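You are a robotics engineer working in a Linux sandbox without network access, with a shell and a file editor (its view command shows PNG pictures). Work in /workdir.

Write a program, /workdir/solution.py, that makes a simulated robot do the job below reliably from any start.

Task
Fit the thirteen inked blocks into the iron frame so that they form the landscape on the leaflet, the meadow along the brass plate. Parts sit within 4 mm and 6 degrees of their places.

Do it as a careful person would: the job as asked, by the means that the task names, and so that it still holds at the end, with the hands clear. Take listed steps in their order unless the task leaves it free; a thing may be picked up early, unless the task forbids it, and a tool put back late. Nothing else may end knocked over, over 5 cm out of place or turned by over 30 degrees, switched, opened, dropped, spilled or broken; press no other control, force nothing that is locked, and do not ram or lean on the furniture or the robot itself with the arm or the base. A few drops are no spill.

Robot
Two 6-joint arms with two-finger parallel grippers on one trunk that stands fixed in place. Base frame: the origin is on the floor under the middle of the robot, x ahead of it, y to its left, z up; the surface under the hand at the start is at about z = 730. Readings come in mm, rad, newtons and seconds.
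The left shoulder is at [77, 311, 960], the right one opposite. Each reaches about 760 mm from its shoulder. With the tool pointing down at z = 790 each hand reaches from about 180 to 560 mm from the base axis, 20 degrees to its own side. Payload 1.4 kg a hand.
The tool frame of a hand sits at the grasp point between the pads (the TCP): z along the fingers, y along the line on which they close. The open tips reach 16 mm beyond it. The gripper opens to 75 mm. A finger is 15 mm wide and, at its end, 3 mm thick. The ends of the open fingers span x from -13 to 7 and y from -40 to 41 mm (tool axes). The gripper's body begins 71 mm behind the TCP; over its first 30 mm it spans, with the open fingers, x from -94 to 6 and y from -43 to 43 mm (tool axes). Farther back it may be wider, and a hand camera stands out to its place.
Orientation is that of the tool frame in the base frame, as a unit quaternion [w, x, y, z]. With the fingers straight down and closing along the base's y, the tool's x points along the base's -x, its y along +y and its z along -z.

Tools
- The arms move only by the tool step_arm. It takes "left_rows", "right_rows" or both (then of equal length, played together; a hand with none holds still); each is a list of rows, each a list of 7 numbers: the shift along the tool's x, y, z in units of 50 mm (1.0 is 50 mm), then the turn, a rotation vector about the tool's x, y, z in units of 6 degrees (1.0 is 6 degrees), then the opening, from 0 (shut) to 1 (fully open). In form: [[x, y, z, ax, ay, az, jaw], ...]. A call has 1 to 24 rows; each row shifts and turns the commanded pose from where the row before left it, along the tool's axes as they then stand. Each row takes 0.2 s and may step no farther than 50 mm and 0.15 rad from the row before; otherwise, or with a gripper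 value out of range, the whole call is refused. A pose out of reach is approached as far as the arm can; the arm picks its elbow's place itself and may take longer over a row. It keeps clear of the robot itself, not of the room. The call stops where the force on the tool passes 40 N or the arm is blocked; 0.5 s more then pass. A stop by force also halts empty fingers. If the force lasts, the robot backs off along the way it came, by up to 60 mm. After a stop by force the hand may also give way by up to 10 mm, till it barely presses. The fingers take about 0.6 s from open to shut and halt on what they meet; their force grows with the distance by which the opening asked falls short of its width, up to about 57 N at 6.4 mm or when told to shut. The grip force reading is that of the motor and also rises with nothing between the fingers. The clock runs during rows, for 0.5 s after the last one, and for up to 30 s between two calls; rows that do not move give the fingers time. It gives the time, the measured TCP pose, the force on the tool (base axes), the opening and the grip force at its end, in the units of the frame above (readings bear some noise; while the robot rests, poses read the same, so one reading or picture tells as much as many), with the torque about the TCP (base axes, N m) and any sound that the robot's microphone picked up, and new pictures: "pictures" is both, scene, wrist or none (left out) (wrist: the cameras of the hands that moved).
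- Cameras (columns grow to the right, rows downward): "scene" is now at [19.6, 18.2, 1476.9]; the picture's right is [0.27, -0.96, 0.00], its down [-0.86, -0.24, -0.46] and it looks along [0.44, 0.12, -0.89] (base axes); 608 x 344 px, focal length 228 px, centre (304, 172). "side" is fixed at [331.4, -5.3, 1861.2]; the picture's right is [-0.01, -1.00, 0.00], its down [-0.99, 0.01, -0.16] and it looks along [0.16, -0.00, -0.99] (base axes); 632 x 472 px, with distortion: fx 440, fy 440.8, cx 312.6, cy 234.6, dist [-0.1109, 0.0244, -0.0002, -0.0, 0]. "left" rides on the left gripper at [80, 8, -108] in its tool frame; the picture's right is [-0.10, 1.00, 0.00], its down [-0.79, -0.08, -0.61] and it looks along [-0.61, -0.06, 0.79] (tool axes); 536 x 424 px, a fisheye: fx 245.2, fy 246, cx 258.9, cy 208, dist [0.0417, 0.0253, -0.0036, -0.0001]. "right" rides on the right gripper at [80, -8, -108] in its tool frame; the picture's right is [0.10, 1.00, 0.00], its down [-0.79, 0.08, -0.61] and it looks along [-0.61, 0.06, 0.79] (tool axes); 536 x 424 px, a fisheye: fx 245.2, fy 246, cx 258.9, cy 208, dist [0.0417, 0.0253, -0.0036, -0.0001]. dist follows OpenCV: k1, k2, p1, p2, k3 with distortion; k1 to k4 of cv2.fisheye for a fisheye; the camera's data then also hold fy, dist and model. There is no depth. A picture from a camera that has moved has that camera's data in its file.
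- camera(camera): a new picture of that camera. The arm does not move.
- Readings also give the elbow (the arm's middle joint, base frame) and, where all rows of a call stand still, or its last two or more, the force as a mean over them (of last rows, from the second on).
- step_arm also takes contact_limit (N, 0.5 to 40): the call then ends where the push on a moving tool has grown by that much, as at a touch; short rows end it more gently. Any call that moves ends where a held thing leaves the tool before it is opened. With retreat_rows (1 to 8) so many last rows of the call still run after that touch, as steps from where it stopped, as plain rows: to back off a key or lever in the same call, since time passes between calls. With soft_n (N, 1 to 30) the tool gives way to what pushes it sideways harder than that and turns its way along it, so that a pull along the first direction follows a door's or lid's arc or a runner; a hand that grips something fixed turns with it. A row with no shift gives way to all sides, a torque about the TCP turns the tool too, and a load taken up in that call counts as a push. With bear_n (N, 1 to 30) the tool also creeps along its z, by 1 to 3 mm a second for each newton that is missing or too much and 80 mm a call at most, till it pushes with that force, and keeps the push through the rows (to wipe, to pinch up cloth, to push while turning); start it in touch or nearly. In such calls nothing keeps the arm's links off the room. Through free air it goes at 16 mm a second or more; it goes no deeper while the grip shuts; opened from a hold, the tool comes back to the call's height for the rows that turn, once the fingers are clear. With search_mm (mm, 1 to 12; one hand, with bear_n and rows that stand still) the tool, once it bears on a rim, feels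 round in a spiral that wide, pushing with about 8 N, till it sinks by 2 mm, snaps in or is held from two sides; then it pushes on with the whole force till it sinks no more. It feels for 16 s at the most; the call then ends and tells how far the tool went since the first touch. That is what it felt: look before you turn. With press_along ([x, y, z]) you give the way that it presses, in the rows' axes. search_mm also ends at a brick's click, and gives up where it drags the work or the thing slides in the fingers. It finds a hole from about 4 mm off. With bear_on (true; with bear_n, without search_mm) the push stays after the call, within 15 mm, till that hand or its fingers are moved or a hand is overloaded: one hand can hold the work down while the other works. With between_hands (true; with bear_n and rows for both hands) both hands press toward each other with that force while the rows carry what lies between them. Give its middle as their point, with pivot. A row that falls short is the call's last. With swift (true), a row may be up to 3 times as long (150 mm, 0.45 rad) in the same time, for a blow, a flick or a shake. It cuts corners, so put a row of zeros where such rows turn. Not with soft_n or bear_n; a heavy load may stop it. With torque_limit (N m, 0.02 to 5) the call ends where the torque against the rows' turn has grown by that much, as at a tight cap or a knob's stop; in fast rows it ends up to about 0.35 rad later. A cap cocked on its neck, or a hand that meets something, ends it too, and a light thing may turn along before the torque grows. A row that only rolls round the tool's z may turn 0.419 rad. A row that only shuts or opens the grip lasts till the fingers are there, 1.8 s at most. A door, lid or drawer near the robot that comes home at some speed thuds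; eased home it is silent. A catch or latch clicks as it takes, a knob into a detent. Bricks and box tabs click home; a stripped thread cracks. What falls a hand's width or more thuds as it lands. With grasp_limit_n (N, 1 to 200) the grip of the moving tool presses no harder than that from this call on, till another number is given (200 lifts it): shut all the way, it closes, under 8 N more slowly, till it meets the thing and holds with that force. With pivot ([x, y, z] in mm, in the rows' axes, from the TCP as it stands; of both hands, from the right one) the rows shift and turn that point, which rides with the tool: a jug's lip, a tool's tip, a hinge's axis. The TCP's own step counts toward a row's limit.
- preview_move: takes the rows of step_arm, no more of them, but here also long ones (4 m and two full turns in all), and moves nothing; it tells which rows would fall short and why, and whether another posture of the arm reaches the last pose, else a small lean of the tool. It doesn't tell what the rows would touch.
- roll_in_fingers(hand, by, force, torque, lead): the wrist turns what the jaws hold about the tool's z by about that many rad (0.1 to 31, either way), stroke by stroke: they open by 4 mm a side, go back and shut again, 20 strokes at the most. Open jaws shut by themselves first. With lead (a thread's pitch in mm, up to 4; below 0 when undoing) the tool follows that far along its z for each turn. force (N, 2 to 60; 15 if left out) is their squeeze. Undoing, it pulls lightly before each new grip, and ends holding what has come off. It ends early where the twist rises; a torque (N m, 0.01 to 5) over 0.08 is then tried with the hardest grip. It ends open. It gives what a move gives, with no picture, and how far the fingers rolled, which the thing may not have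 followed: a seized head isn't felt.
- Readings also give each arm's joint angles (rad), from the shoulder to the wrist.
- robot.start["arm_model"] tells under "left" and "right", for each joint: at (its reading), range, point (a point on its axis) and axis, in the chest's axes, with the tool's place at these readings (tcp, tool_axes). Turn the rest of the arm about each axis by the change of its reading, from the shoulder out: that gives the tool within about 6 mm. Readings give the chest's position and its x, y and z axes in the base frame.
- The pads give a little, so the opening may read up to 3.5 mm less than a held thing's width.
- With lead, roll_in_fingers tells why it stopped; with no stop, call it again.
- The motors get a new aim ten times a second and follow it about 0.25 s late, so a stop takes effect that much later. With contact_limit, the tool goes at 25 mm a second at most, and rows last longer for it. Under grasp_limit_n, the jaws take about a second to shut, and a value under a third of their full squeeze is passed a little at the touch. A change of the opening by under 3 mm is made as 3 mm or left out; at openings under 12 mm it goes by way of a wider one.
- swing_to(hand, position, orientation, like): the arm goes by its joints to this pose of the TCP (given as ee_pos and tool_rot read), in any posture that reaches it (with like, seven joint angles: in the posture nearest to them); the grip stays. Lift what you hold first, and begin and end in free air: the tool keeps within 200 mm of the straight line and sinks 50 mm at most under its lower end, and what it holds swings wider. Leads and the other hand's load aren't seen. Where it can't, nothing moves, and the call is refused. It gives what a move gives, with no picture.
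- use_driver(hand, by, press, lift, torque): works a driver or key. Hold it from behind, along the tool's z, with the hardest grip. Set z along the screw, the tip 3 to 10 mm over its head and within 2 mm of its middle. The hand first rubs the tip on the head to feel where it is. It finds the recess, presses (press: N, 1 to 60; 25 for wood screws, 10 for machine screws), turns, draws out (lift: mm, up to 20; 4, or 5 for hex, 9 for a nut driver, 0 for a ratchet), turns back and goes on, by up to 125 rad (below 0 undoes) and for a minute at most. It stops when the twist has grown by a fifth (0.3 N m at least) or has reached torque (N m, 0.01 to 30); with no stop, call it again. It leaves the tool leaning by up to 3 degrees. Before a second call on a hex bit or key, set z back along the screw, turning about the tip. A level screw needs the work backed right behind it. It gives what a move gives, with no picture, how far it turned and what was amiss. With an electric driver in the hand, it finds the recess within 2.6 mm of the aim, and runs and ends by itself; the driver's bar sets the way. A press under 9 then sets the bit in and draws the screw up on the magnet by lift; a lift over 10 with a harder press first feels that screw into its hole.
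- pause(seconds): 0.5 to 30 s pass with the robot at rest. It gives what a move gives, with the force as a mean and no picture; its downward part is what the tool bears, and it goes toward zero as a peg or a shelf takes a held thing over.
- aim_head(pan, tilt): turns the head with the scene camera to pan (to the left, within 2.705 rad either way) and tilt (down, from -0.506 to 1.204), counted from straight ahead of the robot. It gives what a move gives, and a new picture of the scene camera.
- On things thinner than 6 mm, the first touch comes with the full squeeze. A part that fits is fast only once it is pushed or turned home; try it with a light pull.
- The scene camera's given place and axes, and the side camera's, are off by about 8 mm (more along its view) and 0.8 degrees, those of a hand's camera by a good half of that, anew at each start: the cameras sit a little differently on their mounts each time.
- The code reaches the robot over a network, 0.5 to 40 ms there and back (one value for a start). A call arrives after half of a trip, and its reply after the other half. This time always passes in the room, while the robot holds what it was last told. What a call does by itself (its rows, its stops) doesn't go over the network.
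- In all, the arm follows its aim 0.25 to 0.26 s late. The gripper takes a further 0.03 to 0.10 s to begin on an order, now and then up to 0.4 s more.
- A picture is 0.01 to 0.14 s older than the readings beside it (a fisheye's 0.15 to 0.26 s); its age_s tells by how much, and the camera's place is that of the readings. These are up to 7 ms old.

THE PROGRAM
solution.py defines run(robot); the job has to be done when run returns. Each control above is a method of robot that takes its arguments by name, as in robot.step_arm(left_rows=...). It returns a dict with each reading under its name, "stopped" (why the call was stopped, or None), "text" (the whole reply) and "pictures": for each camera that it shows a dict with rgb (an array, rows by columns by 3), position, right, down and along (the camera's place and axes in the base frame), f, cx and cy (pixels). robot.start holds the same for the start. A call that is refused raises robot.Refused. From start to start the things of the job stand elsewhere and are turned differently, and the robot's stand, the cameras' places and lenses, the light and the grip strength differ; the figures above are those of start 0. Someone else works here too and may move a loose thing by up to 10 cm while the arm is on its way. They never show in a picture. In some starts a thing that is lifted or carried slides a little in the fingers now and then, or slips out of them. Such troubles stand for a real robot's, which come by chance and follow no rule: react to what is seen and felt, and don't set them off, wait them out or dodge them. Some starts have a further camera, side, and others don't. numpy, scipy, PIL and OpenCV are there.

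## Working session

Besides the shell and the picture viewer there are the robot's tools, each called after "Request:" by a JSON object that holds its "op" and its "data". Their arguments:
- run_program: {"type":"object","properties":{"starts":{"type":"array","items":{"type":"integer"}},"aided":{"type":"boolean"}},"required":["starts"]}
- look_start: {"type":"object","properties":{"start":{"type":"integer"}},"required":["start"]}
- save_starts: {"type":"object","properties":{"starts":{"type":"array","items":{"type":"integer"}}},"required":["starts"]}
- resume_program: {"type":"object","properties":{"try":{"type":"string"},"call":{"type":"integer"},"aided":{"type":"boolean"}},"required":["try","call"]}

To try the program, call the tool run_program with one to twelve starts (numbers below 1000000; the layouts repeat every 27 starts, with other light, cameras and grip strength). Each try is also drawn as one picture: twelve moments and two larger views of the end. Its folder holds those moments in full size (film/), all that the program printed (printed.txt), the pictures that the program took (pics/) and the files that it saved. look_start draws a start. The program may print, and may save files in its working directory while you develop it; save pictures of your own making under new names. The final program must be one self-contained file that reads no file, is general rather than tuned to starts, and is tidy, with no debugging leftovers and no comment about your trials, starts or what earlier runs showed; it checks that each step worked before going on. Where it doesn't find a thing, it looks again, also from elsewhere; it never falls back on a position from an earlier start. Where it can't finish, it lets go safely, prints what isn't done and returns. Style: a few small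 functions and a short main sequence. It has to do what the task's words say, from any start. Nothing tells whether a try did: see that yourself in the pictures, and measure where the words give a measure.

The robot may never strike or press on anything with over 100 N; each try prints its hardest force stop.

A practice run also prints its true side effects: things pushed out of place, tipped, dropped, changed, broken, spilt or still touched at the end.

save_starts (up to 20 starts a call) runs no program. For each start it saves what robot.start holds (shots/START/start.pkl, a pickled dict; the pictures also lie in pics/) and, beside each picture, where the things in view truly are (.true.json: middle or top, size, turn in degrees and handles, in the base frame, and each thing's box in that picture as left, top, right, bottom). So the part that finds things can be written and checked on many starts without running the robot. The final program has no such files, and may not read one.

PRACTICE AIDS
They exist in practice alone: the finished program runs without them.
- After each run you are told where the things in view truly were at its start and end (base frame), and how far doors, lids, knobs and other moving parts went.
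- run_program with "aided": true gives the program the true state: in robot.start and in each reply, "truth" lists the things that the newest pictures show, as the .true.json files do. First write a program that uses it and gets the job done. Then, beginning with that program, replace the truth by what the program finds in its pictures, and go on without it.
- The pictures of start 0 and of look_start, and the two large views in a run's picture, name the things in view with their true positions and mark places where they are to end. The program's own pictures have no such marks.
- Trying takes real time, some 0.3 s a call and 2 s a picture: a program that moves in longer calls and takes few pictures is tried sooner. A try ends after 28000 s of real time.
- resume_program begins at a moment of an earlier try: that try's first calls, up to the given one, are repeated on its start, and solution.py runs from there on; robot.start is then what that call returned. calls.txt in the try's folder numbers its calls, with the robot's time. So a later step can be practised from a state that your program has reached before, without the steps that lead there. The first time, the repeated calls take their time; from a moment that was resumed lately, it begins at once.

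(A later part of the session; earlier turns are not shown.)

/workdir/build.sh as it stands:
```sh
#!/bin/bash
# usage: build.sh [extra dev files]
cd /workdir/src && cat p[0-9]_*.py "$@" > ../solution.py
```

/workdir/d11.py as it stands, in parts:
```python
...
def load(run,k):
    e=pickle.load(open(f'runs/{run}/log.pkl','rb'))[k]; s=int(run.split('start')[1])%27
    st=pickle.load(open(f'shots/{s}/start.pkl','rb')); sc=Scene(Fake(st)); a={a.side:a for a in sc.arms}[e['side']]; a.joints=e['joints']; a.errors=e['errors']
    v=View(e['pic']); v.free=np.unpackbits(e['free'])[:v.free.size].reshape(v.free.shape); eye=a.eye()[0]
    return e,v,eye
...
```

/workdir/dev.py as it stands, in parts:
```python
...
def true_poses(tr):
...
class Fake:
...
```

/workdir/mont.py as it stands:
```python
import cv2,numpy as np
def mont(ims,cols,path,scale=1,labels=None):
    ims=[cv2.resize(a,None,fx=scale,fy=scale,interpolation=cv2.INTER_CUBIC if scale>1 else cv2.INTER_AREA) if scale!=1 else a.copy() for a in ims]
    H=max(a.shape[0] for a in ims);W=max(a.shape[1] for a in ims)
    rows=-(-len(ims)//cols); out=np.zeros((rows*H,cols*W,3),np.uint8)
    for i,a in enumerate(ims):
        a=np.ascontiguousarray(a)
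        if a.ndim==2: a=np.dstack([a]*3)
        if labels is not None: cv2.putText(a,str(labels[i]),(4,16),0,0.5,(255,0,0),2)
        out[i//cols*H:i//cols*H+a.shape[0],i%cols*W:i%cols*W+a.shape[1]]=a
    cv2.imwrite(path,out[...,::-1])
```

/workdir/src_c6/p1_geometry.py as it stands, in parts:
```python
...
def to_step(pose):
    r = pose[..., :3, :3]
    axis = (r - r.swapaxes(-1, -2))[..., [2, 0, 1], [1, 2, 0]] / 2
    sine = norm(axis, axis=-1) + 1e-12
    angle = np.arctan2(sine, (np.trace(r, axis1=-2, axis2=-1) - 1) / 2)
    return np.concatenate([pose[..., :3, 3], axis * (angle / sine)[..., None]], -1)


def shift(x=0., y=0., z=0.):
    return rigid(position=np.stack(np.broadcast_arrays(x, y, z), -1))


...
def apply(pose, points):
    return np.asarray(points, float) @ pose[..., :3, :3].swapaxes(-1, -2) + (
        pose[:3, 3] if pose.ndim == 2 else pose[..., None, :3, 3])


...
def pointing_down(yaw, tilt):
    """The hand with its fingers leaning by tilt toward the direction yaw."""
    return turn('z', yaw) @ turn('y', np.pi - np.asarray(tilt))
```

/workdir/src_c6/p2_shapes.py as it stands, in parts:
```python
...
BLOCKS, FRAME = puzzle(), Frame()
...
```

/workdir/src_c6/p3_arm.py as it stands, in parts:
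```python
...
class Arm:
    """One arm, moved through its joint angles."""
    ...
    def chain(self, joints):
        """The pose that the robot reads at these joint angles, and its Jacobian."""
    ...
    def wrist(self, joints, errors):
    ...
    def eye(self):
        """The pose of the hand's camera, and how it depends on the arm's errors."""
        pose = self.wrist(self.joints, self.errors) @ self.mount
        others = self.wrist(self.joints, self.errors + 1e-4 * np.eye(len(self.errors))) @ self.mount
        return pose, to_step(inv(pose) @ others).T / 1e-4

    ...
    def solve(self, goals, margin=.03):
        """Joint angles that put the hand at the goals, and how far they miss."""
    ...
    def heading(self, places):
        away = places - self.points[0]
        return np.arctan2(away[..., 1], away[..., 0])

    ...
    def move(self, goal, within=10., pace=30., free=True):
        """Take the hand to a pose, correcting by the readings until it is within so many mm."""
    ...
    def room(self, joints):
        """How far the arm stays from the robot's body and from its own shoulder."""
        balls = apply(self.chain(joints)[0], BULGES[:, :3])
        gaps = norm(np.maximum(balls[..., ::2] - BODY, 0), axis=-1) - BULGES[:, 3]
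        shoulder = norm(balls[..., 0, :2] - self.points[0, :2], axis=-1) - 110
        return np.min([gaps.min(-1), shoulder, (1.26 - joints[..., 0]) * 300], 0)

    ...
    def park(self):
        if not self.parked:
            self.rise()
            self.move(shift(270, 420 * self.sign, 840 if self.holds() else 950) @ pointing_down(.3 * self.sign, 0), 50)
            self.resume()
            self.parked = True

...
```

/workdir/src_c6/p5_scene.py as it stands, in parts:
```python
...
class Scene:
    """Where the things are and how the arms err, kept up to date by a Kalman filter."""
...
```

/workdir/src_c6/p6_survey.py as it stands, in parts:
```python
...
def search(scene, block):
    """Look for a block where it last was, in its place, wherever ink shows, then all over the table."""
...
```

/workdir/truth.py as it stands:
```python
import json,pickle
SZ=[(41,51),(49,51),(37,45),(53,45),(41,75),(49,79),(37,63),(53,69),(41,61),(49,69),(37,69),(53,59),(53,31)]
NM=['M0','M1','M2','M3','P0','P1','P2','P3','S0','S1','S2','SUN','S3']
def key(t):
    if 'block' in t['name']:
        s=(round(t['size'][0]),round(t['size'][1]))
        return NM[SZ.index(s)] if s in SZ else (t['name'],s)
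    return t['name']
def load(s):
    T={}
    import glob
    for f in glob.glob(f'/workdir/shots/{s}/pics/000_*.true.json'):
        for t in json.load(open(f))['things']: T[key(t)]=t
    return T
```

```bash
cd /workdir && cat > d22.py <<'E'
from dev import *
for run in sorted(glob.glob('runs/02[12]*')+glob.glob('runs/01[78]*')):
    L=pickle.load(open(run+'/log.pkl','rb')); s=int(run.split('start')[1])%27
    sc=Scene(Fake(pickle.load(open(f'shots/{s}/start.pkl','rb'))))
    for a in sc.arms:
        E=[(k,e) for k,e in enumerate(L) if e['side']==a.side and 'iron frame' in e['truth'] and [t for t in e['tracks'] if t[0]=='F' and t[5]>.7 and t[6]>.5]][3:]
        if len(E)<8: continue
        err=E[len(E)//2][1]['errors'].copy(); err[24:]=0; D=[]
        for k,e in E:
            F=true_poses(e['truth'].values())[FRAME]; a.joints=e['joints']; a.errors=err; eye,J=a.eye(); true=F@inv([t for t in e['tracks'] if t[0]=='F'][-1][4])
            D.append(true[:3,3]-eye[:3,3])
        D=np.array(D); D-=np.median(D,0); n=norm(D[:,:2],axis=1); Q=np.array([e['joints'] for k,e in E])
        far=Q[:,2]<.8
        if n.max()>6 or far.any():
            i=n.argmax(); j=Q[:,2].argmin()
            print(run[5:],s,a.side[0],'worst',E[i][0],D[i].round(0),Q[i].round(2)[:4],a.chain(Q[i])[0][:3,3].round(0),'| most stretched',D[j].round(0),Q[j].round(2)[:3],a.chain(Q[j])[0][:3,3].round(0))
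E
python3 d22.py
```

```text
017_start55 1 r worst 83 [ 3. -2.  1.] [ 0.55  0.7   1.51  0.95] [372. -78. 824.] | most stretched [-1.  0. -1.] [ 0.65  1.16  0.66] [ 436.   11.  818.]
017_start57 3 l worst 87 [ 9. -1.  6.] [ 0.5   0.55  1.97  0.64] [ 359.   94.  780.] | most stretched [ 1.  1. -2.] [ 0.41  0.97  1.03] [ 501.  137.  819.]
017_start57 3 r worst 36 [-5.  1. -1.] [ 0.75  1.12  0.72  1.14] [ 440.   47.  821.] | most stretched [-5.  1. -1.] [ 0.75  1.12  0.72] [ 440.   47.  821.]
017_start59 5 l worst 114 [-5. -3.  3.] [ 0.51  0.83  1.3   1.13] [ 389.  103.  827.] | most stretched [ 1. -0. -1.] [ 0.68  1.14  0.7 ] [ 410.   20.  828.]
017_start59 5 r worst 141 [ 1.  4.  1.] [ 0.97  0.6   1.71  0.8 ] [ 312.   23.  813.] | most stretched [-3. -2. -2.] [ 0.65  1.18  0.64] [ 447.   27.  816.]
017_start62 8 r worst 70 [ 4.  1.  3.] [ 0.4   0.87  1.28  1.05] [474. -93. 805.] | most stretched [-1. -2. -0.] [ 0.64  1.09  0.79] [472. -40. 823.]
017_start65 11 l worst 165 [-2. -3.  1.] [ 0.34  1.02  0.93  0.97] [ 535.  123.  818.] | most stretched [-3.  1.  2.] [ 0.52  1.14  0.73] [ 516.   31.  810.]
017_start68 14 l worst 40 [-3. -3. -1.] [ 0.66  1.18  0.63  1.36] [419. -13. 822.] | most stretched [-3. -3. -1.] [ 0.66  1.18  0.63] [419. -13. 822.]
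017_start68 14 r worst 154 [-2. -5. -1.] [ 0.65  1.33  0.31  1.1 ] [ 537.   40.  828.] | most stretched [-2. -5. -1.] [ 0.65  1.33  0.31] [ 537.   40.  828.]
018_start58 4 l worst 26 [ 3.  1.  1.] [ 0.78  1.15  0.82  1.05] [405. -77. 784.] | most stretched [-3.  1.  0.] [ 0.75  1.18  0.58] [420. -70. 829.]
018_start77 23 r worst 63 [ 2. -1.  0.] [ 0.86  1.12  0.75  1.22] [ 397.   56.  816.] | most stretched [-0. -1.  0.] [ 0.74  1.13  0.71] [ 452.   48.  821.]
021_start110 2 l worst 52 [-3. -2.  0.] [ 0.6   0.97  1.03  1.12] [ 419.   23.  820.] | most stretched [-2.  1. -1.] [ 0.78  1.28  0.39] [410. -75. 828.]
021_start110 2 r worst 125 [ 1. -5.  1.] [ 0.58  1.06  0.85  0.92] [517.  -9. 826.] | most stretched [-3.  1.  0.] [ 0.48  1.12  0.71] [511. -55. 824.]
021_start114 6 r worst 49 [ 1. -4. -1.] [ 0.67  1.1   0.77  1.22] [ 414.   33.  824.] | most stretched [ 0. -4.  1.] [ 0.45  1.11  0.75] [517. -61. 819.]
021_start115 7 l worst 92 [-2. -2.  0.] [ 0.33  1.05  0.87  1.1 ] [ 517.  125.  818.] | most stretched [-1.  1. -1.] [ 0.48  1.3   0.31] [ 513.   52.  835.]
021_start118 10 l worst 29 [-3. -2. -1.] [ 0.78  1.06  0.88  1.04] [411. -66. 810.] | most stretched [-0. -1.  0.] [ 0.65  1.08  0.74] [465.  -9. 840.]
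021_start118 10 r worst 111 [-18.   8.   1.] [ 0.47  1.22  0.58  1.15] [529. -57. 810.] | most stretched [-17.   6.   1.] [ 0.59  1.26  0.48] [531.  -1. 816.]
021_start120 12 l worst 97 [-2. -4.  0.] [ 0.36  1.05  0.9   1.24] [ 472.  124.  821.] | most stretched [ 0.  1. -3.] [ 0.66  1.28  0.42] [413. -15. 830.]
021_start123 15 r worst 100 [-11.  -2.   2.] [ 0.69  1.18  0.67  1.07] [ 491.   27.  807.] | most stretched [-7. -0. -6.] [ 0.66  1.34  0.33] [ 495.   15.  814.]
021_start124 16 l worst 39 [ 3.  0.  4.] [ 0.56  1.08  0.89  0.81] [ 537.   22.  804.] | most stretched [-1. -0. -2.] [ 0.45  1.14  0.7 ] [ 511.   73.  820.]
021_start124 16 r worst 96 [-3.  1.  0.] [ 0.57  0.99  0.99  0.93] [485. -20. 819.] | most stretched [ 1. -2. -1.] [ 0.57  1.14  0.7 ] [494. -15. 817.]
021_start126 18 l worst 157 [-7.  3.  3.] [ 0.64  1.21  0.64  1.24] [ 486.   21.  800.] | most stretched [-7.  3.  3.] [ 0.64  1.21  0.64] [ 486.   21.  800.]
021_start127 19 l worst 121 [ 4.  0. -0.] [ 0.64  1.16  0.85  0.67] [546. -23. 784.] | most stretched [-1. -1. -1.] [ 0.51  1.23  0.45] [ 520.   44.  839.]
021_start127 19 r worst 140 [-11.   6.  -0.] [ 0.66  1.18  0.72  0.67] [ 570.   40.  820.] | most stretched [-11.   5.   0.] [ 0.67  1.17  0.68] [ 563.   48.  831.]
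021_start129 21 l worst 122 [-2. -3. -1.] [ 0.41  1.08  0.81  1.07] [ 523.   82.  824.] | most stretched [-1.  1.  0.] [ 0.5   1.16  0.63] [ 512.   34.  826.]
021_start129 21 r worst 39 [ 0.  3.  0.] [ 0.84  1.04  1.03  0.83] [ 410.   84.  785.] | most stretched [ 1. -1.  0.] [ 0.84  1.1   0.76] [ 415.   92.  822.]
021_start131 23 l worst 141 [-2. -3. -1.] [ 0.26  0.47  1.92  0.75] [ 401.  163.  819.] | most stretched [-0.  1.  1.] [ 0.53  1.22  0.54] [ 496.   76.  821.]
021_start131 23 r worst 99 [-1.  3.  0.] [ 0.96  1.09  0.93  0.98] [ 361.  101.  787.] | most stretched [-1.  1. -1.] [ 0.74  1.12  0.73] [ 450.   46.  822.]
021_start133 25 l worst 63 [ 2.  3.  1.] [ 0.62  0.97  1.02  1.08] [ 459.   38.  821.] | most stretched [-1.  1. -1.] [ 0.63  1.19  0.59] [ 469.   26.  823.]
021_start133 25 r worst 51 [ 0. -3. -0.] [ 0.94  0.75  1.47  0.85] [ 326.   17.  810.] | most stretched [ 2. -1.  1.] [ 0.97  1.21  0.53] [ 366.  132.  824.]
022_start118 10 l worst 82 [-5. -4. -1.] [ 0.5   0.88  1.21  1.04] [ 424.   71.  817.] | most stretched [-0.  0. -3.] [ 0.67  1.13  0.71] [454. -26. 819.]
022_start118 10 r worst 51 [-19.  10.  -1.] [ 0.84  1.18  0.34  1.42] [ 425.   67.  888.] | most stretched [-19.  10.  -1.] [ 0.84  1.18  0.34] [ 425.   67.  888.]
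022_start123 15 r worst 58 [-6.  1. -2.] [ 0.7   1.17  0.65  1.  ] [ 490.   62.  820.] | most stretched [-3. -1. -4.] [ 0.69  1.19  0.55] [ 490.   20.  835.]
022_start138 3 l worst 153 [ -1. -11.  -0.] [ 0.55  0.46  1.93  0.76] [ 361.  165.  818.] | most stretched [-0.  1. -2.] [ 0.51  1.02  0.94] [ 483.   24.  820.]
022_start138 3 r worst 35 [-5.  2. -1.] [ 0.75  1.16  0.66  1.17] [ 443.   49.  817.] | most stretched [-5.  2. -1.] [ 0.75  1.16  0.66] [ 443.   49.  817.]
022_start142 7 l worst 148 [-3. -4.  1.] [ 0.39  1.14  0.75  0.86] [ 583.   85.  813.] | most stretched [ 2.  2. -1.] [ 0.58  1.19  0.65] [556.  -7. 812.]
022_start142 7 r worst 37 [ 0. -6.  1.] [ 0.72  1.04  0.88  0.96] [ 465.   37.  821.] | most stretched [ 1. -3.  1.] [ 0.68  1.14  0.8 ] [ 563.   40.  820.]
022_start145 10 l worst 104 [-3. -3. -0.] [ 0.47  1.11  0.82  1.2 ] [ 471.   70.  805.] | most stretched [ 0. -0. -2.] [ 0.78  1.27  0.43] [409. -74. 822.]
022_start145 10 r worst 137 [-12.   6.   0.] [ 0.56  1.19  0.63  1.  ] [536.  -8. 813.] | most stretched [-11.   5.   3.] [ 0.66  1.2   0.62] [ 543.   41.  822.]
022_start150 15 r worst 158 [ 8.  2.  6.] [ 0.83  0.84  1.04  1.16] [ 354.   40.  875.] | most stretched [-7.  1. -5.] [ 0.69  1.2   0.57] [ 495.   57.  823.]
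022_start151 16 l worst 95 [ 2.  0.  2.] [ 0.58  1.08  0.86  1.  ] [ 493.   22.  806.] | most stretched [-2. -0. -1.] [ 0.44  1.11  0.76] [ 546.   75.  819.]
022_start151 16 r worst 161 [-1.  3.  2.] [ 0.5   0.89  1.26  0.96] [428. -63. 805.] | most stretched [-2. -1.  1.] [ 0.62  1.28  0.36] [ 482.    9.  833.]
022_start153 18 l worst 144 [-7.  6.  1.] [ 0.64  1.18  0.7   1.21] [ 486.   24.  802.] | most stretched [-7.  6.  1.] [ 0.64  1.18  0.7 ] [ 486.   24.  802.]
022_start154 19 l worst 149 [-1. -4.  0.] [ 0.44  1.09  0.82  0.8 ] [ 581.   74.  821.] | most stretched [-0. -1.  0.] [ 0.52  1.24  0.42] [ 518.   43.  837.]
022_start154 19 r worst 115 [-13.   5.   0.] [ 0.56  1.21  0.6   0.8 ] [ 588.    0.  827.] | most stretched [-13.   5.   0.] [ 0.56  1.21  0.6 ] [ 588.    0.  827.]
022_start157 22 r worst 97 [ 2. -3. -1.] [ 0.88  0.73  1.46  0.91] [ 322.    2.  821.] | most stretched [-3.  0. -2.] [ 0.67  1.2   0.55] [461. -12. 827.]
022_start177 15 r worst 89 [-9.  1.  4.] [ 0.69  1.1   0.85  0.95] [ 485.   24.  804.] | most stretched [-4. -2. -0.] [ 0.65  1.38  0.26] [ 492.   14.  808.]
```

```bash
cd /workdir && python3 - <<'E'
from dev import *
for run in sorted(glob.glob('runs/02[12]*'),key=lambda r:int(r.split('start')[1])%27):
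    L=pickle.load(open(run+'/log.pkl','rb')); s=int(run.split('start')[1])%27
    sc=Scene(Fake(pickle.load(open(f'shots/{s}/start.pkl','rb')))); out=[]
    for a in sc.arms:
        E=[e for e in L if e['side']==a.side]; e=E[len(E)//2]; q=np.array([.6,1.,1.,1.,1.57,.5]); err=e['errors'].copy(); err[24:]=0
        d=to_step(inv(a.chain(q)[0])@a.wrist(q,err)@e['tips'])
        out.append(f"{a.side[0]} {np.degrees(err[:6]).round(1)} {(d*[1,1,1,57.3,57.3,57.3]).round(0)}")
    print(run[5:],s,*out)
E
```

```text
021_start110 2 l [ 0.2  0.2 -0.   1.   0.1  1.7] [-3.  7.  3. -1.  2. -1.] r [-0.1  0.3 -0.3  1.8  0.6 -1.7] [-2. -5.  3.  1.  2. -2.]
022_start138 3 l [-0.2  0.3  0.   0.4 -0.4 -1.3] [12.  3.  1. -0.  2.  1.] r [ 0.5 -0.1 -2.9  7.4  2.8  2.4] [ 13. -13.   2.   5.   3.   2.]
021_start114 6 l [-1.  -0.6 -0.   1.8 -1.2  0.5] [ 4. 13.  2.  0.  2. -1.] r [ 0.6 -0.3 -1.2  4.5  2.9 -1.3] [ 2. -3.  2.  4.  2. -3.]
021_start115 7 l [ 0.9 -2.1  0.4 -2.1  2.8 -3.4] [-2. -5.  3. -1. -2.  4.] r [-0.5 -0.3 -0.3  0.4 -0.4  2. ] [ 1. -4.  2.  0.  1.  3.]
022_start142 7 l [ 1.3 -2.   0.3 -1.9  2.9 -3.5] [ -5. -10.  -1.  -1.  -3.   5.] r [-0.9 -0.3 -1.1  0.1 -0.3  1.9] [ -1. -10.  -0.  -0.   0.   3.]
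022_start118 10 l [ 1.8 -2.2  0.7  1.1  0.7 -1.3] [12. -7. -1.  0.  1.  3.] r [-1.7 -1.  -0.4  5.5 -1.8  0.4] [ 16. -25.  -3.   2.   6.   2.]
022_start145 10 l [ 0.9 -1.3  0.7  1.   0.4 -1. ] [ 8. -0. -1. -1.  1.  2.] r [-0.7 -1.6 -0.1  6.3 -1.7  0.6] [ 11. -19.  -2.   2.   6.   1.]
021_start118 10 l [ 0.  -2.2  1.3  0.9  0.6 -1.1] [16. 11.  1. -0.  1.  1.] r [ 0.3 -1.2 -1.   7.5 -1.5  0.3] [16. -6.  1.  2.  7.  0.]
021_start120 12 l [ 0.4 -1.6  0.7 -2.3  1.4 -1.6] [ 2. -4.  3.  1. -2.  2.] r [ 0.2 -0.4 -0.   0.1  0.8 -0.1] [ 2. -2.  2.  1.  1.  0.]
022_start149 14 l [-0.9 -0.2  0.1 -1.6 -0.4  0.5] [-5.  7.  2.  1. -1. -1.] r [-0.2 -0.1 -0.8  3.3 -0.8  1.8] [ 1. -5.  2.  1.  3.  2.]
021_start123 15 l [-0.6  0.4 -0.   3.7  0.2  2.1] [ 2. 17.  2. -2.  3. -3.] r [ 0.5  1.6 -1.8  5.5  1.1 -1.2] [ 2. -6.  5.  3.  4. -2.]
022_start177 15 l [-0.5  0.2 -0.   4.3  0.2  2.2] [ 2. 19.  1. -2.  4. -2.] r [ 0.4  1.4 -1.5  5.9  0.6 -2.4] [-3. -7.  4.  3.  5. -3.]
022_start150 15 l [-0.3  0.3 -0.5  3.2  0.5  2.1] [-3.  5.  3. -2.  3. -2.] r [ 0.5 -0.6 -0.3  6.1  0.6 -0.7] [ -2. -16.   3.   4.   4.  -2.]
022_start123 15 l [-0.4 -0.2 -0.2  3.9  0.1  2.2] [ 9. 14.  1. -2.  3. -2.] r [ 0.7 -0.2 -0.3  5.8  0.7 -1.4] [ 9. -8.  4.  4.  4. -2.]
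022_start151 16 l [ 0.7 -0.5  0.4 -2.4 -0.3 -0.9] [ 2. -8.  3.  1. -1.  1.] r [-0.8 -1.6  0.3  0.9  0.6 -2.2] [  1. -10.   4.   2.   0.  -1.]
021_start124 16 l [ 0.2  0.1  0.  -1.8 -0.3 -1.3] [ 1. -4. -1.  1. -1.  1.] r [-0.5 -2.4  0.   1.6  0.5 -2.8] [ 0. -6. -1.  1.  0. -2.]
022_start153 18 l [ 0.6 -0.7 -0.9  4.5  2.8 -2.1] [-12.  13.   3.  -4.   2.   3.] r [-0.3  0.1 -1.   3.9 -1.3 -1.7] [-11. -10.   3.   1.   4.  -1.]
021_start126 18 l [ 0.6  0.  -1.   4.4  2.5 -2.2] [10. 10. -2. -5.  2.  3.] r [-0.4  1.9 -1.4  4.9 -1.6 -1.3] [  9. -10.  -2.   1.   5.  -1.]
022_start154 19 l [-0.6 -0.6 -0.5  0.3 -0.8  1.1] [ 5.  9. -0.  0.  1. -2.] r [ 0.8 -2.1 -0.8  6.6 -0.5  2.2] [ 3. -5.  0.  2.  4.  2.]
021_start127 19 l [ 0.6 -0.4 -0.4  0.5 -0.8  0.8] [-4.  1.  2.  0.  1. -0.] r [-0.  -0.9 -0.3  2.7 -0.2  3.3] [ -7. -20.   5.   2.   4.   3.]
021_start129 21 l [ 0.7 -0.4  0.3  0.9  2.  -1.9] [ 5.  3.  4. -3.  1.  2.] r [-0.1 -1.8  0.2  0.8  0.   0.1] [ 6. -7.  1.  1.  2.  0.]
022_start157 22 l [ 1.6 -0.1 -0.3  0.7  4.3 -4.6] [ 6.  4.  5. -4. -1.  7.] r [-0.  -0.1  0.3  1.5  0.5 -3.8] [ 7. -5.  6.  2.  2. -4.]
021_start131 23 l [-0.   1.1 -0.3 -0.7 -0.2 -0.6] [ 4.  2.  1. -1.  0.  1.] r [ 0.1  0.5 -0.6  4.1 -0.6  0.1] [  4. -10.   3.   1.   4.   1.]
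021_start133 25 l [ 0.7  0.8 -0.3  0.3  0.4 -1.3] [ 8. -2.  3. -1.  1.  2.] r [-0.7 -0.5 -0.4  4.  -1.   1.9] [ 11. -17.   3.   2.   4.   3.]
```

```bash
cd /workdir && cat > src/x_prev.py <<'E'

import pickle
def run(robot):
    arms=[Arm(robot,'left'),Arm(robot,'right')]
    for a in arms: a.park()
    OUT=[]
    for a in arms[::-1]:
        a.move(shift(300,200*a.sign,830)@pointing_down(0,0))
        rng=np.random.default_rng(len(OUT)); n=0
        while n<(1300 if a.sign<0 else 700):
            p=np.array([rng.uniform(180,320),a.sign*rng.uniform(-150,480),rng.choice([742,750,767,805])]); rel=rng.uniform(-3.1,3.1); t=rng.choice([-30,-20,-10,0,0,0,10,20,30,40,50])
            G=shift(*p)@pointing_down(a.heading(p)+rel,np.radians(t))@shift(z=-16)
            q,miss=a.solve(G,.1)
            if miss>.3 or not -5<a.room(q)<60: continue
            P=a.chain(np.linspace(a.aim,q,5))[0]
            rows=np.c_[to_step(inv(P[:-1])@P[1:])/np.repeat([50,np.radians(6)],3),np.ones(4)]
            r=robot.preview_move(**{a.side+'_rows':rows.tolist()})
            OUT.append((a.side,p,rel,t,q,r['text'])); n+=1
        a.park()
    pickle.dump(OUT,open('prev.pkl','wb'))
E
./build.sh x_dev.py x_prev.py
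```

```text
(no output)
```

Request:
{"op": "run_program", "data": {"starts": [149], "aided": true}}

```text
start 149: the program ran to its end; ended at 117 s after 2010 calls; force stops 0; side effects: none; picture: runs/023_start149/film.png
truly, at the start (base frame, mm): iron frame middle [472.0, 0.0, 746.0], turned -90.0 degrees; meadow block middle [302.0, -222.0, 741.0], turned -123.0 degrees; mountain block middle [422.0, -168.0, 749.0], turned -94.0 degrees; sky block middle [564.0, 162.0, 749.0], turned 19.0 degrees; meadow block middle [540.0, -268.0, 749.0], turned 119.0 degrees; mountain block middle [266.0, 145.0, 741.0], turned -153.0 degrees; sky block middle [639.0, -312.0, 749.0], turned -112.0 degrees; meadow block middle [218.0, -255.0, 741.0], turned 19.0 degrees; mountain block middle [528.0, 344.0, 749.0], turned -95.0 degrees; sky block middle [545.0, -372.0, 749.0], turned 103.0 degrees; meadow block middle [422.0, 344.0, 749.0], turned -178.0 degrees; mountain block middle [528.0, 256.0, 749.0], turned -95.0 degrees; sun block middle [422.0, 256.0, 749.0], turned -85.0 degrees; sky block middle [646.0, -53.0, 749.0], turned -162.0 degrees; gray project board middle [540.0, 0.0, 734.0], turned -90.0 degrees
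truly, at the end (base frame, mm): iron frame middle [472.0, 0.0, 746.0], turned -90.0 degrees; meadow block middle [302.0, -222.0, 741.0], turned -123.0 degrees; mountain block middle [422.0, -168.0, 749.0], turned -94.0 degrees; sky block middle [564.0, 162.0, 749.0], turned 19.0 degrees; meadow block middle [540.0, -268.0, 749.0], turned 119.0 degrees; mountain block middle [266.0, 145.0, 741.0], turned -153.0 degrees; sky block middle [639.0, -312.0, 749.0], turned -112.0 degrees; meadow block middle [218.0, -255.0, 741.0], turned 19.0 degrees; mountain block middle [528.0, 344.0, 749.0], turned -95.0 degrees; sky block middle [545.0, -372.0, 749.0], turned 103.0 degrees; meadow block middle [422.0, 344.0, 749.0], turned -178.0 degrees; mountain block middle [528.0, 256.0, 749.0], turned -95.0 degrees; sun block middle [422.0, 256.0, 749.0], turned -85.0 degrees; sky block middle [646.0, -53.0, 749.0], turned -162.0 degrees; yellow t-shirt middle [531.0, 497.0, 763.0], its own corners (two of the hem, then the upper outer ends) [[578.0, 480.0, 731.0], [513.0, 485.0, 731.0], [446.0, 480.0, 731.0], [595.0, 535.0, 731.0]], the middle of its top edge [488.0, 494.0, 770.0], 18% lying open
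```

```bash
cd /workdir && cat > d23.py <<'E'
from dev import *
import re,collections
O=pickle.load(open('runs/023_start149/prev.pkl','rb')); sc=Scene(Fake(pickle.load(open('shots/14/start.pkl','rb'))))
A={a.side:a for a in sc.arms}
def why(t):
    m=re.search(r"row 4: ([^;)]*)(?:; short by ([\d.]+) mm and ([\d.]+))?",t); return (m.group(1),float(m.group(2) or 0),float(m.group(3) or 0)) if m else ('ok',0,0)
W=[why(o[-1]) for o in O]
bad=np.array(['body' in w[0] or 'itself' in w[0] for w in W]); room=np.array([A[o[0]].room(o[4]) for o in O])
if __name__=='__main__':
    print(collections.Counter(w[0] for w in W)); print([o[-1] for o,b in zip(O,bad) if b][0])
    for lo in range(-5,60,5): m=(room>=lo)&(room<lo+5); print(lo,m.sum(),bad[m].sum())
    for o,w,r in sorted(zip(O,W,room),key=lambda t:-t[2]):
        if w[0]!='ok' and r>14:
            P=A[o[0]].chain(o[4])[0]; print(o[0][0],P[:3,3].round(0),'rel %.1f'%o[2],o[3],o[4].round(2),'room %.0f'%r,w[0][-12:],w[1:],'cam',apply(P,[[80,0,-108]])[0].round(0))
E
python3 d23.py | head -75
```

```text
Counter({'ok': 1798, "the arm would meet the robot's body": 202})
right hand would fall short: row 4 (row 4: the arm would meet the robot's body; short by 10.0 mm and 0.017 rad; no clear posture reaches the last pose from here; it does with the tool turned by [-0.157, 0.209, 0.0] rad about the base axes)
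-5 194 78
0 193 55
5 200 42
10 163 17
15 163 2
20 155 7
25 148 0
30 145 0
35 151 0
40 121 0
45 113 0
50 129 0
55 121 0
l [ 229.   98.  821.] rel -1.5 0 [ 1.04  0.2   2.28  0.66  1.57 -1.36] room 25 robot's body (19.0, 0.297) cam [ 288.  152.  929.]
r [ 237. -365.  821.] rel -2.1 0 [-0.57 -0.18  2.67  0.65  1.57  1.9 ] room 25 robot's body (6.0, 0.087) cam [ 300. -315.  929.]
r [ 232. -452.  821.] rel -2.1 0 [-0.9  -0.01  2.52  0.63  1.57  1.92] room 25 robot's body (4.0, 0.035) cam [ 308. -427.  929.]
r [ 232. -259.  821.] rel 2.1 0 [ 0.47 -0.23  2.71  0.67  1.57 -1.9 ] room 25 robot's body (6.0, 0.244) cam [ 290. -314.  929.]
r [ 232. -189.  821.] rel 2.0 0 [ 0.78 -0.08  2.59  0.63  1.57 -1.76] room 25 robot's body (10.0, 0.332) cam [ 298. -234.  929.]
r [ 227. -231.  821.] rel 2.0 0 [ 0.64 -0.19  2.67  0.65  1.57 -1.74] room 22 robot's body (9.0, 0.349) cam [ 285. -286.  929.]
l [ 229.  180.  781.] rel -1.6 30 [ 0.4   0.19  2.54  0.56  1.06 -1.85] room 20 robot's body (5.0, 0.105) cam [ 303.  279.  834.]
r [212. -51. 781.] rel 1.6 30 [ 0.87  0.44  2.16  0.68  1.07 -1.86] room 17 robot's body (28.0, 0.297) cam [ 323. -104.  834.]
r [ 230. -331.  821.] rel -1.9 0 [-0.44 -0.19  2.68  0.65  1.57  1.6 ] room 17 robot's body (7.0, 0.087) cam [ 266. -259.  929.]
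l [ 223.  357.  821.] rel 1.9 10 [-0.42 -0.18  2.65  0.72  1.74  1.8 ] room 14 robot's body (8.0, 0.105) cam [ 282.  279.  913.]
```

```bash
cd /workdir && python3 - <<'E'
from d23 import *
a=A['right']
for q in ([.02,-.04,2.78,.35,1.6,1.22],[.02,-.11,2.73,.47,1.6,1.22],[.02,-.18,2.68,.6,1.6,1.22]): print(a.room(np.array(q)),a.chain(np.array(q))[0][:3,3])
Q=np.array([o[4] for o in O])
for o,w,r in sorted(zip(O,W,room),key=lambda t:-t[0][4][2])[:42]:
    P=A[o[0]].chain(o[4])[0]; print(o[0][0],P[:3,3].round(0),'rel %.1f'%o[2],o[3],o[4].round(2),'room %.0f'%r,w[0][-6:],w[1:])
E
```

```text
2.7895202473444556 [ 217.05 -260.31  779.76]
7.463836635483176 [ 221.72 -260.22  797.91]
7.3447457517332 [ 221.62 -260.22  817.44]
r [ 272. -216.  779.] rel 0.4 40 [ 0.19 -0.02  2.95 -0.39  1.19 -0.5 ] room -2 s body (9.0, 0.262)
r [ 276. -218.  754.] rel 0.5 40 [ 0.16  0.21  2.95 -0.6   1.15 -0.56] room 6 ok (0, 0)
l [ 274.  402.  752.] rel 0.6 50 [-0.08  0.36  2.95 -0.72  2.28  0.81] room 30 ok (0, 0)
r [ 228. -400.  779.] rel -0.7 40 [-0.2  -0.07  2.94 -0.08  2.18  0.99] room 9 s body (14.0, 0.087)
r [218. -94. 760.] rel 0.5 50 [ 0.62  0.33  2.92 -0.77  0.95 -0.64] room 1 s body (18.0, 0.209)
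l [ 286.  336.  754.] rel 0.6 40 [ 0.08  0.2   2.92 -0.49  2.07  0.71] room 8 s body (23.0, 0.157)
r [ 215. -412.  815.] rel -0.7 50 [-0.1  -0.27  2.92  0.2   2.41  1.18] room -1 s body (29.0, 0.209)
r [ 224. -428.  779.] rel -0.7 40 [-0.36 -0.04  2.92 -0.14  2.16  0.91] room 8 s body (16.0, 0.105)
r [ 290. -190.  779.] rel 0.1 40 [ 0.39  0.06  2.91 -0.52  1.45 -0.14] room -3 s body (7.0, 0.244)
r [ 310. -371.  777.] rel -0.6 50 [ 0.02  0.19  2.91 -0.61  2.2   0.65] room 38 ok (0, 0)
r [ 294. -208.  752.] rel 0.6 50 [ 0.04  0.38  2.91 -0.73  0.88 -0.77] room 40 ok (0, 0)
r [ 308. -227.  779.] rel 0.1 40 [ 0.24  0.07  2.9  -0.52  1.46 -0.14] room 4 ok (0, 0)
l [ 219.  337.  764.] rel 1.0 30 [ 0.04 -0.02  2.9   0.13  2.08  1.3 ] room 1 ok (0, 0)
l [ 293.  388.  752.] rel 0.7 50 [-0.01  0.37  2.89 -0.66  2.29  0.83] room 42 ok (0, 0)
r [ 307. -395.  762.] rel -0.1 40 [-0.31  0.22  2.89 -0.65  1.7   0.16] room 9 s body (10.0, 0.035)
l [ 309.  279.  752.] rel 0.7 50 [ 0.43  0.37  2.89 -0.65  2.29  0.84] room 15 ok (0, 0)
r [ 222. -120.  777.] rel 0.7 50 [ 0.46  0.16  2.88 -0.39  0.82 -0.91] room 5 s body (9.0, 0.122)
l [ 214.  234.  777.] rel -0.9 50 [-0.22  0.1   2.87  0.24  0.7  -1.66] room -2 s body (13.0, 0.419)
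r [ 263. -161.  762.] rel 0.6 40 [ 0.38  0.18  2.86 -0.42  1.09 -0.68] room 31 ok (0, 0)
r [ 240. -418.  817.] rel -0.6 40 [-0.3  -0.27  2.85  0.1   2.12  0.81] room 14 ok (0, 0)
r [ 246. -398.  752.] rel -0.9 50 [-0.    0.31  2.85 -0.2   2.43  1.32] room 22 ok (0, 0)
r [ 277. -193.  817.] rel 0.4 40 [ 0.29 -0.22  2.85 -0.1   1.21 -0.47] room 10 ok (0, 0)
r [ 214. -291.  757.] rel 1.4 20 [-0.04  0.04  2.84  0.23  1.22 -1.5 ] room -3 s body (16.0, 0.244)
r [ 240. -286.  819.] rel 0.6 30 [-0.11 -0.39  2.84  0.33  1.18 -0.79] room 3 ok (0, 0)
l [ 269.  361.  756.] rel 0.6 30 [-0.14  0.13  2.84 -0.21  1.94  0.72] room 11 s body (4.0, 0.017)
r [ 262. -323.  754.] rel -0.9 40 [ 0.24  0.19  2.84 -0.1   2.24  1.24] room 16 ok (0, 0)
r [ 218. -243.  765.] rel 1.1 20 [ 0.26 -0.01  2.83  0.17  1.25 -1.15] room 2 s body (12.0, 0.209)
r [ 215. -341.  764.] rel -1.2 30 [ 0.03  0.04  2.83  0.27  2.09  1.57] room -2 s body (23.0, 0.209)
l [ 228.  117.  752.] rel -0.8 50 [ 0.45  0.36  2.83 -0.47  0.79 -0.99] room 8 ok (0, 0)
r [ 296. -251.  817.] rel 0.5 40 [ 0.01 -0.2   2.83 -0.05  1.14 -0.58] room 13 ok (0, 0)
r [ 295. -150.  754.] rel 0.2 40 [ 0.49  0.3   2.83 -0.66  1.37 -0.24] room 20 ok (0, 0)
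r [ 216. -318.  756.] rel -1.3 30 [ 0.17  0.1   2.82  0.26  2.09  1.67] room -1 s body (24.0, 0.227)
r [ 286. -301.  762.] rel -0.8 40 [ 0.29  0.16  2.82 -0.18  2.19  1.03] room 15 ok (0, 0)
l [ 213.  337.  758.] rel -1.5 10 [-0.15  0.05  2.82  0.25  1.4  -1.46] room -3 s body (18.0, 0.175)
r [ 258. -284.  819.] rel -0.5 30 [ 0.23 -0.33  2.82  0.24  1.89  0.61] room 2 ok (0, 0)
r [ 282. -399.  817.] rel -0.5 40 [-0.22 -0.19  2.82 -0.05  2.    0.58] room 21 ok (0, 0)
r [236. -41. 777.] rel 0.3 50 [ 0.85  0.31  2.81 -0.81  1.25 -0.28] room 11 s body (5.0, 0.035)
r [ 195. -243.  821.] rel 2.2 0 [ 0.68 -0.4   2.81  0.73  1.57 -1.95] room -1 ok (0, 0)
r [ 247. -196.  781.] rel 0.7 30 [ 0.35 -0.03  2.81 -0.    1.19 -0.78] room 18 ok (0, 0)
r [ 214. -411.  764.] rel -1.0 30 [-0.4   0.07  2.81  0.1   2.07  1.24] room -3 s body (18.0, 0.122)
l [ 235.  164.  764.] rel 2.3 -30 [ 0.09  0.37  2.81 -0.11  1.05  1.71] room -1 ok (0, 0)
l [ 312.  286.  779.] rel -0.6 40 [-0.16  0.09  2.81 -0.27  1.07 -0.71] room 26 ok (0, 0)
```

```bash
cd /workdir && cat > d24.py <<'E'
from d23 import *
from scipy.optimize import minimize
P=np.array([A[o[0]].chain(o[4])[0] for o in O]); S=np.array([A[o[0]].points[0] for o in O]); Q=np.array([o[4] for o in O])
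def model(x):
    body,col,top=x[:2],x[2],x[3]; B=x[4:].reshape(-1,4); B=np.vstack([B[:2],B[2:],B[2:]*[1,-1,1,1]]); B[:2,1]=0
    balls=apply(P,B[:,:3]); g=norm(np.maximum(balls[...,::2]-body,0),axis=-1)
    c=norm(balls[...,:2]-S[:,None,:2],axis=-1)-col
    return np.minimum((np.minimum(g,c)-B[:,3]).min(-1),(top/100-Q[:,0])*300)
def loss(x):
    r=model(x); return np.logaddexp(0,np.where(bad,r,-r)/2.5)@np.where(bad,3,1)+.01*((x-x0)**2).sum()
best=None
for x0 in ([162,846,80,126, 80,0,-108,22, 55,0,-65,6, 0,40,0,15, -90,35,-85,30],[162,846,70,126, 80,0,-108,22, 55,0,-65,6, 0,40,0,15, -90,35,-85,30,-80,30,-125,25],[162,846,70,126, 80,0,-108,22, 55,0,-65,6, 0,40,0,15, -90,35,-85,30,-20,45,-85,15]):
    x0=np.array(x0,float); o=minimize(loss,x0,method='Powell',options=dict(maxfev=12000)); o=minimize(loss,o.x,method='BFGS'); r=model(o.x)
    print(round(o.fun),o.x.round(0)); print([(lo,int(((r>=lo)&(r<lo+4)).sum()),int(bad[(r>=lo)&(r<lo+4)].sum())) for lo in range(-12,28,4)])
print('old',[(lo,int(((room>=lo)&(room<lo+4)).sum()),int(bad[(room>=lo)&(room<lo+4)].sum())) for lo in range(-12,28,4)])
E
time python3 d24.py
```

```text
384 [ 170.  842.   70.  129.   84.   -0. -110.   18.   50.    0.  -72.   -4.  -13.   38.  -35.   23.  -71.   21.  -56.   37.]
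[(-12, 47, 36), (-8, 69, 52), (-4, 102, 46), (0, 89, 19), (4, 144, 2), (8, 113, 1), (12, 145, 0), (16, 151, 0), (20, 131, 0), (24, 114, 0)]
383 [ 169.  842.   69.  129.   85.   -0. -111.   19.   50.   -0.  -67.   -6.  -12.   38.  -35.   23.  -71.   22.  -56.   37.  -77.   28. -125.   21.]
[(-12, 47, 37), (-8, 70, 52), (-4, 101, 45), (0, 89, 19), (4, 143, 2), (8, 112, 1), (12, 172, 0), (16, 132, 0), (20, 126, 0), (24, 115, 0)]
361 [ 167.  848.   70.  126.   83.   -0. -115.   19.   46.   -0.  -66.   -4.  -11.   36.  -10.   19.  -76.   24.  -59.   35.   -3.   48.  -68.   13.]
[(-12, 51, 44), (-8, 59, 45), (-4, 99, 47), (0, 92, 15), (4, 135, 4), (8, 129, 0), (12, 160, 0), (16, 131, 0), (20, 121, 0), (24, 116, 0)]
old [(-12, 0, 0), (-8, 32, 16), (-4, 163, 63), (0, 146, 46), (4, 166, 36), (8, 151, 24), (12, 125, 8), (16, 131, 2), (20, 121, 2), (24, 116, 5)]
real	0m36.830s
user	0m32.099s
sys	0m4.515s
```

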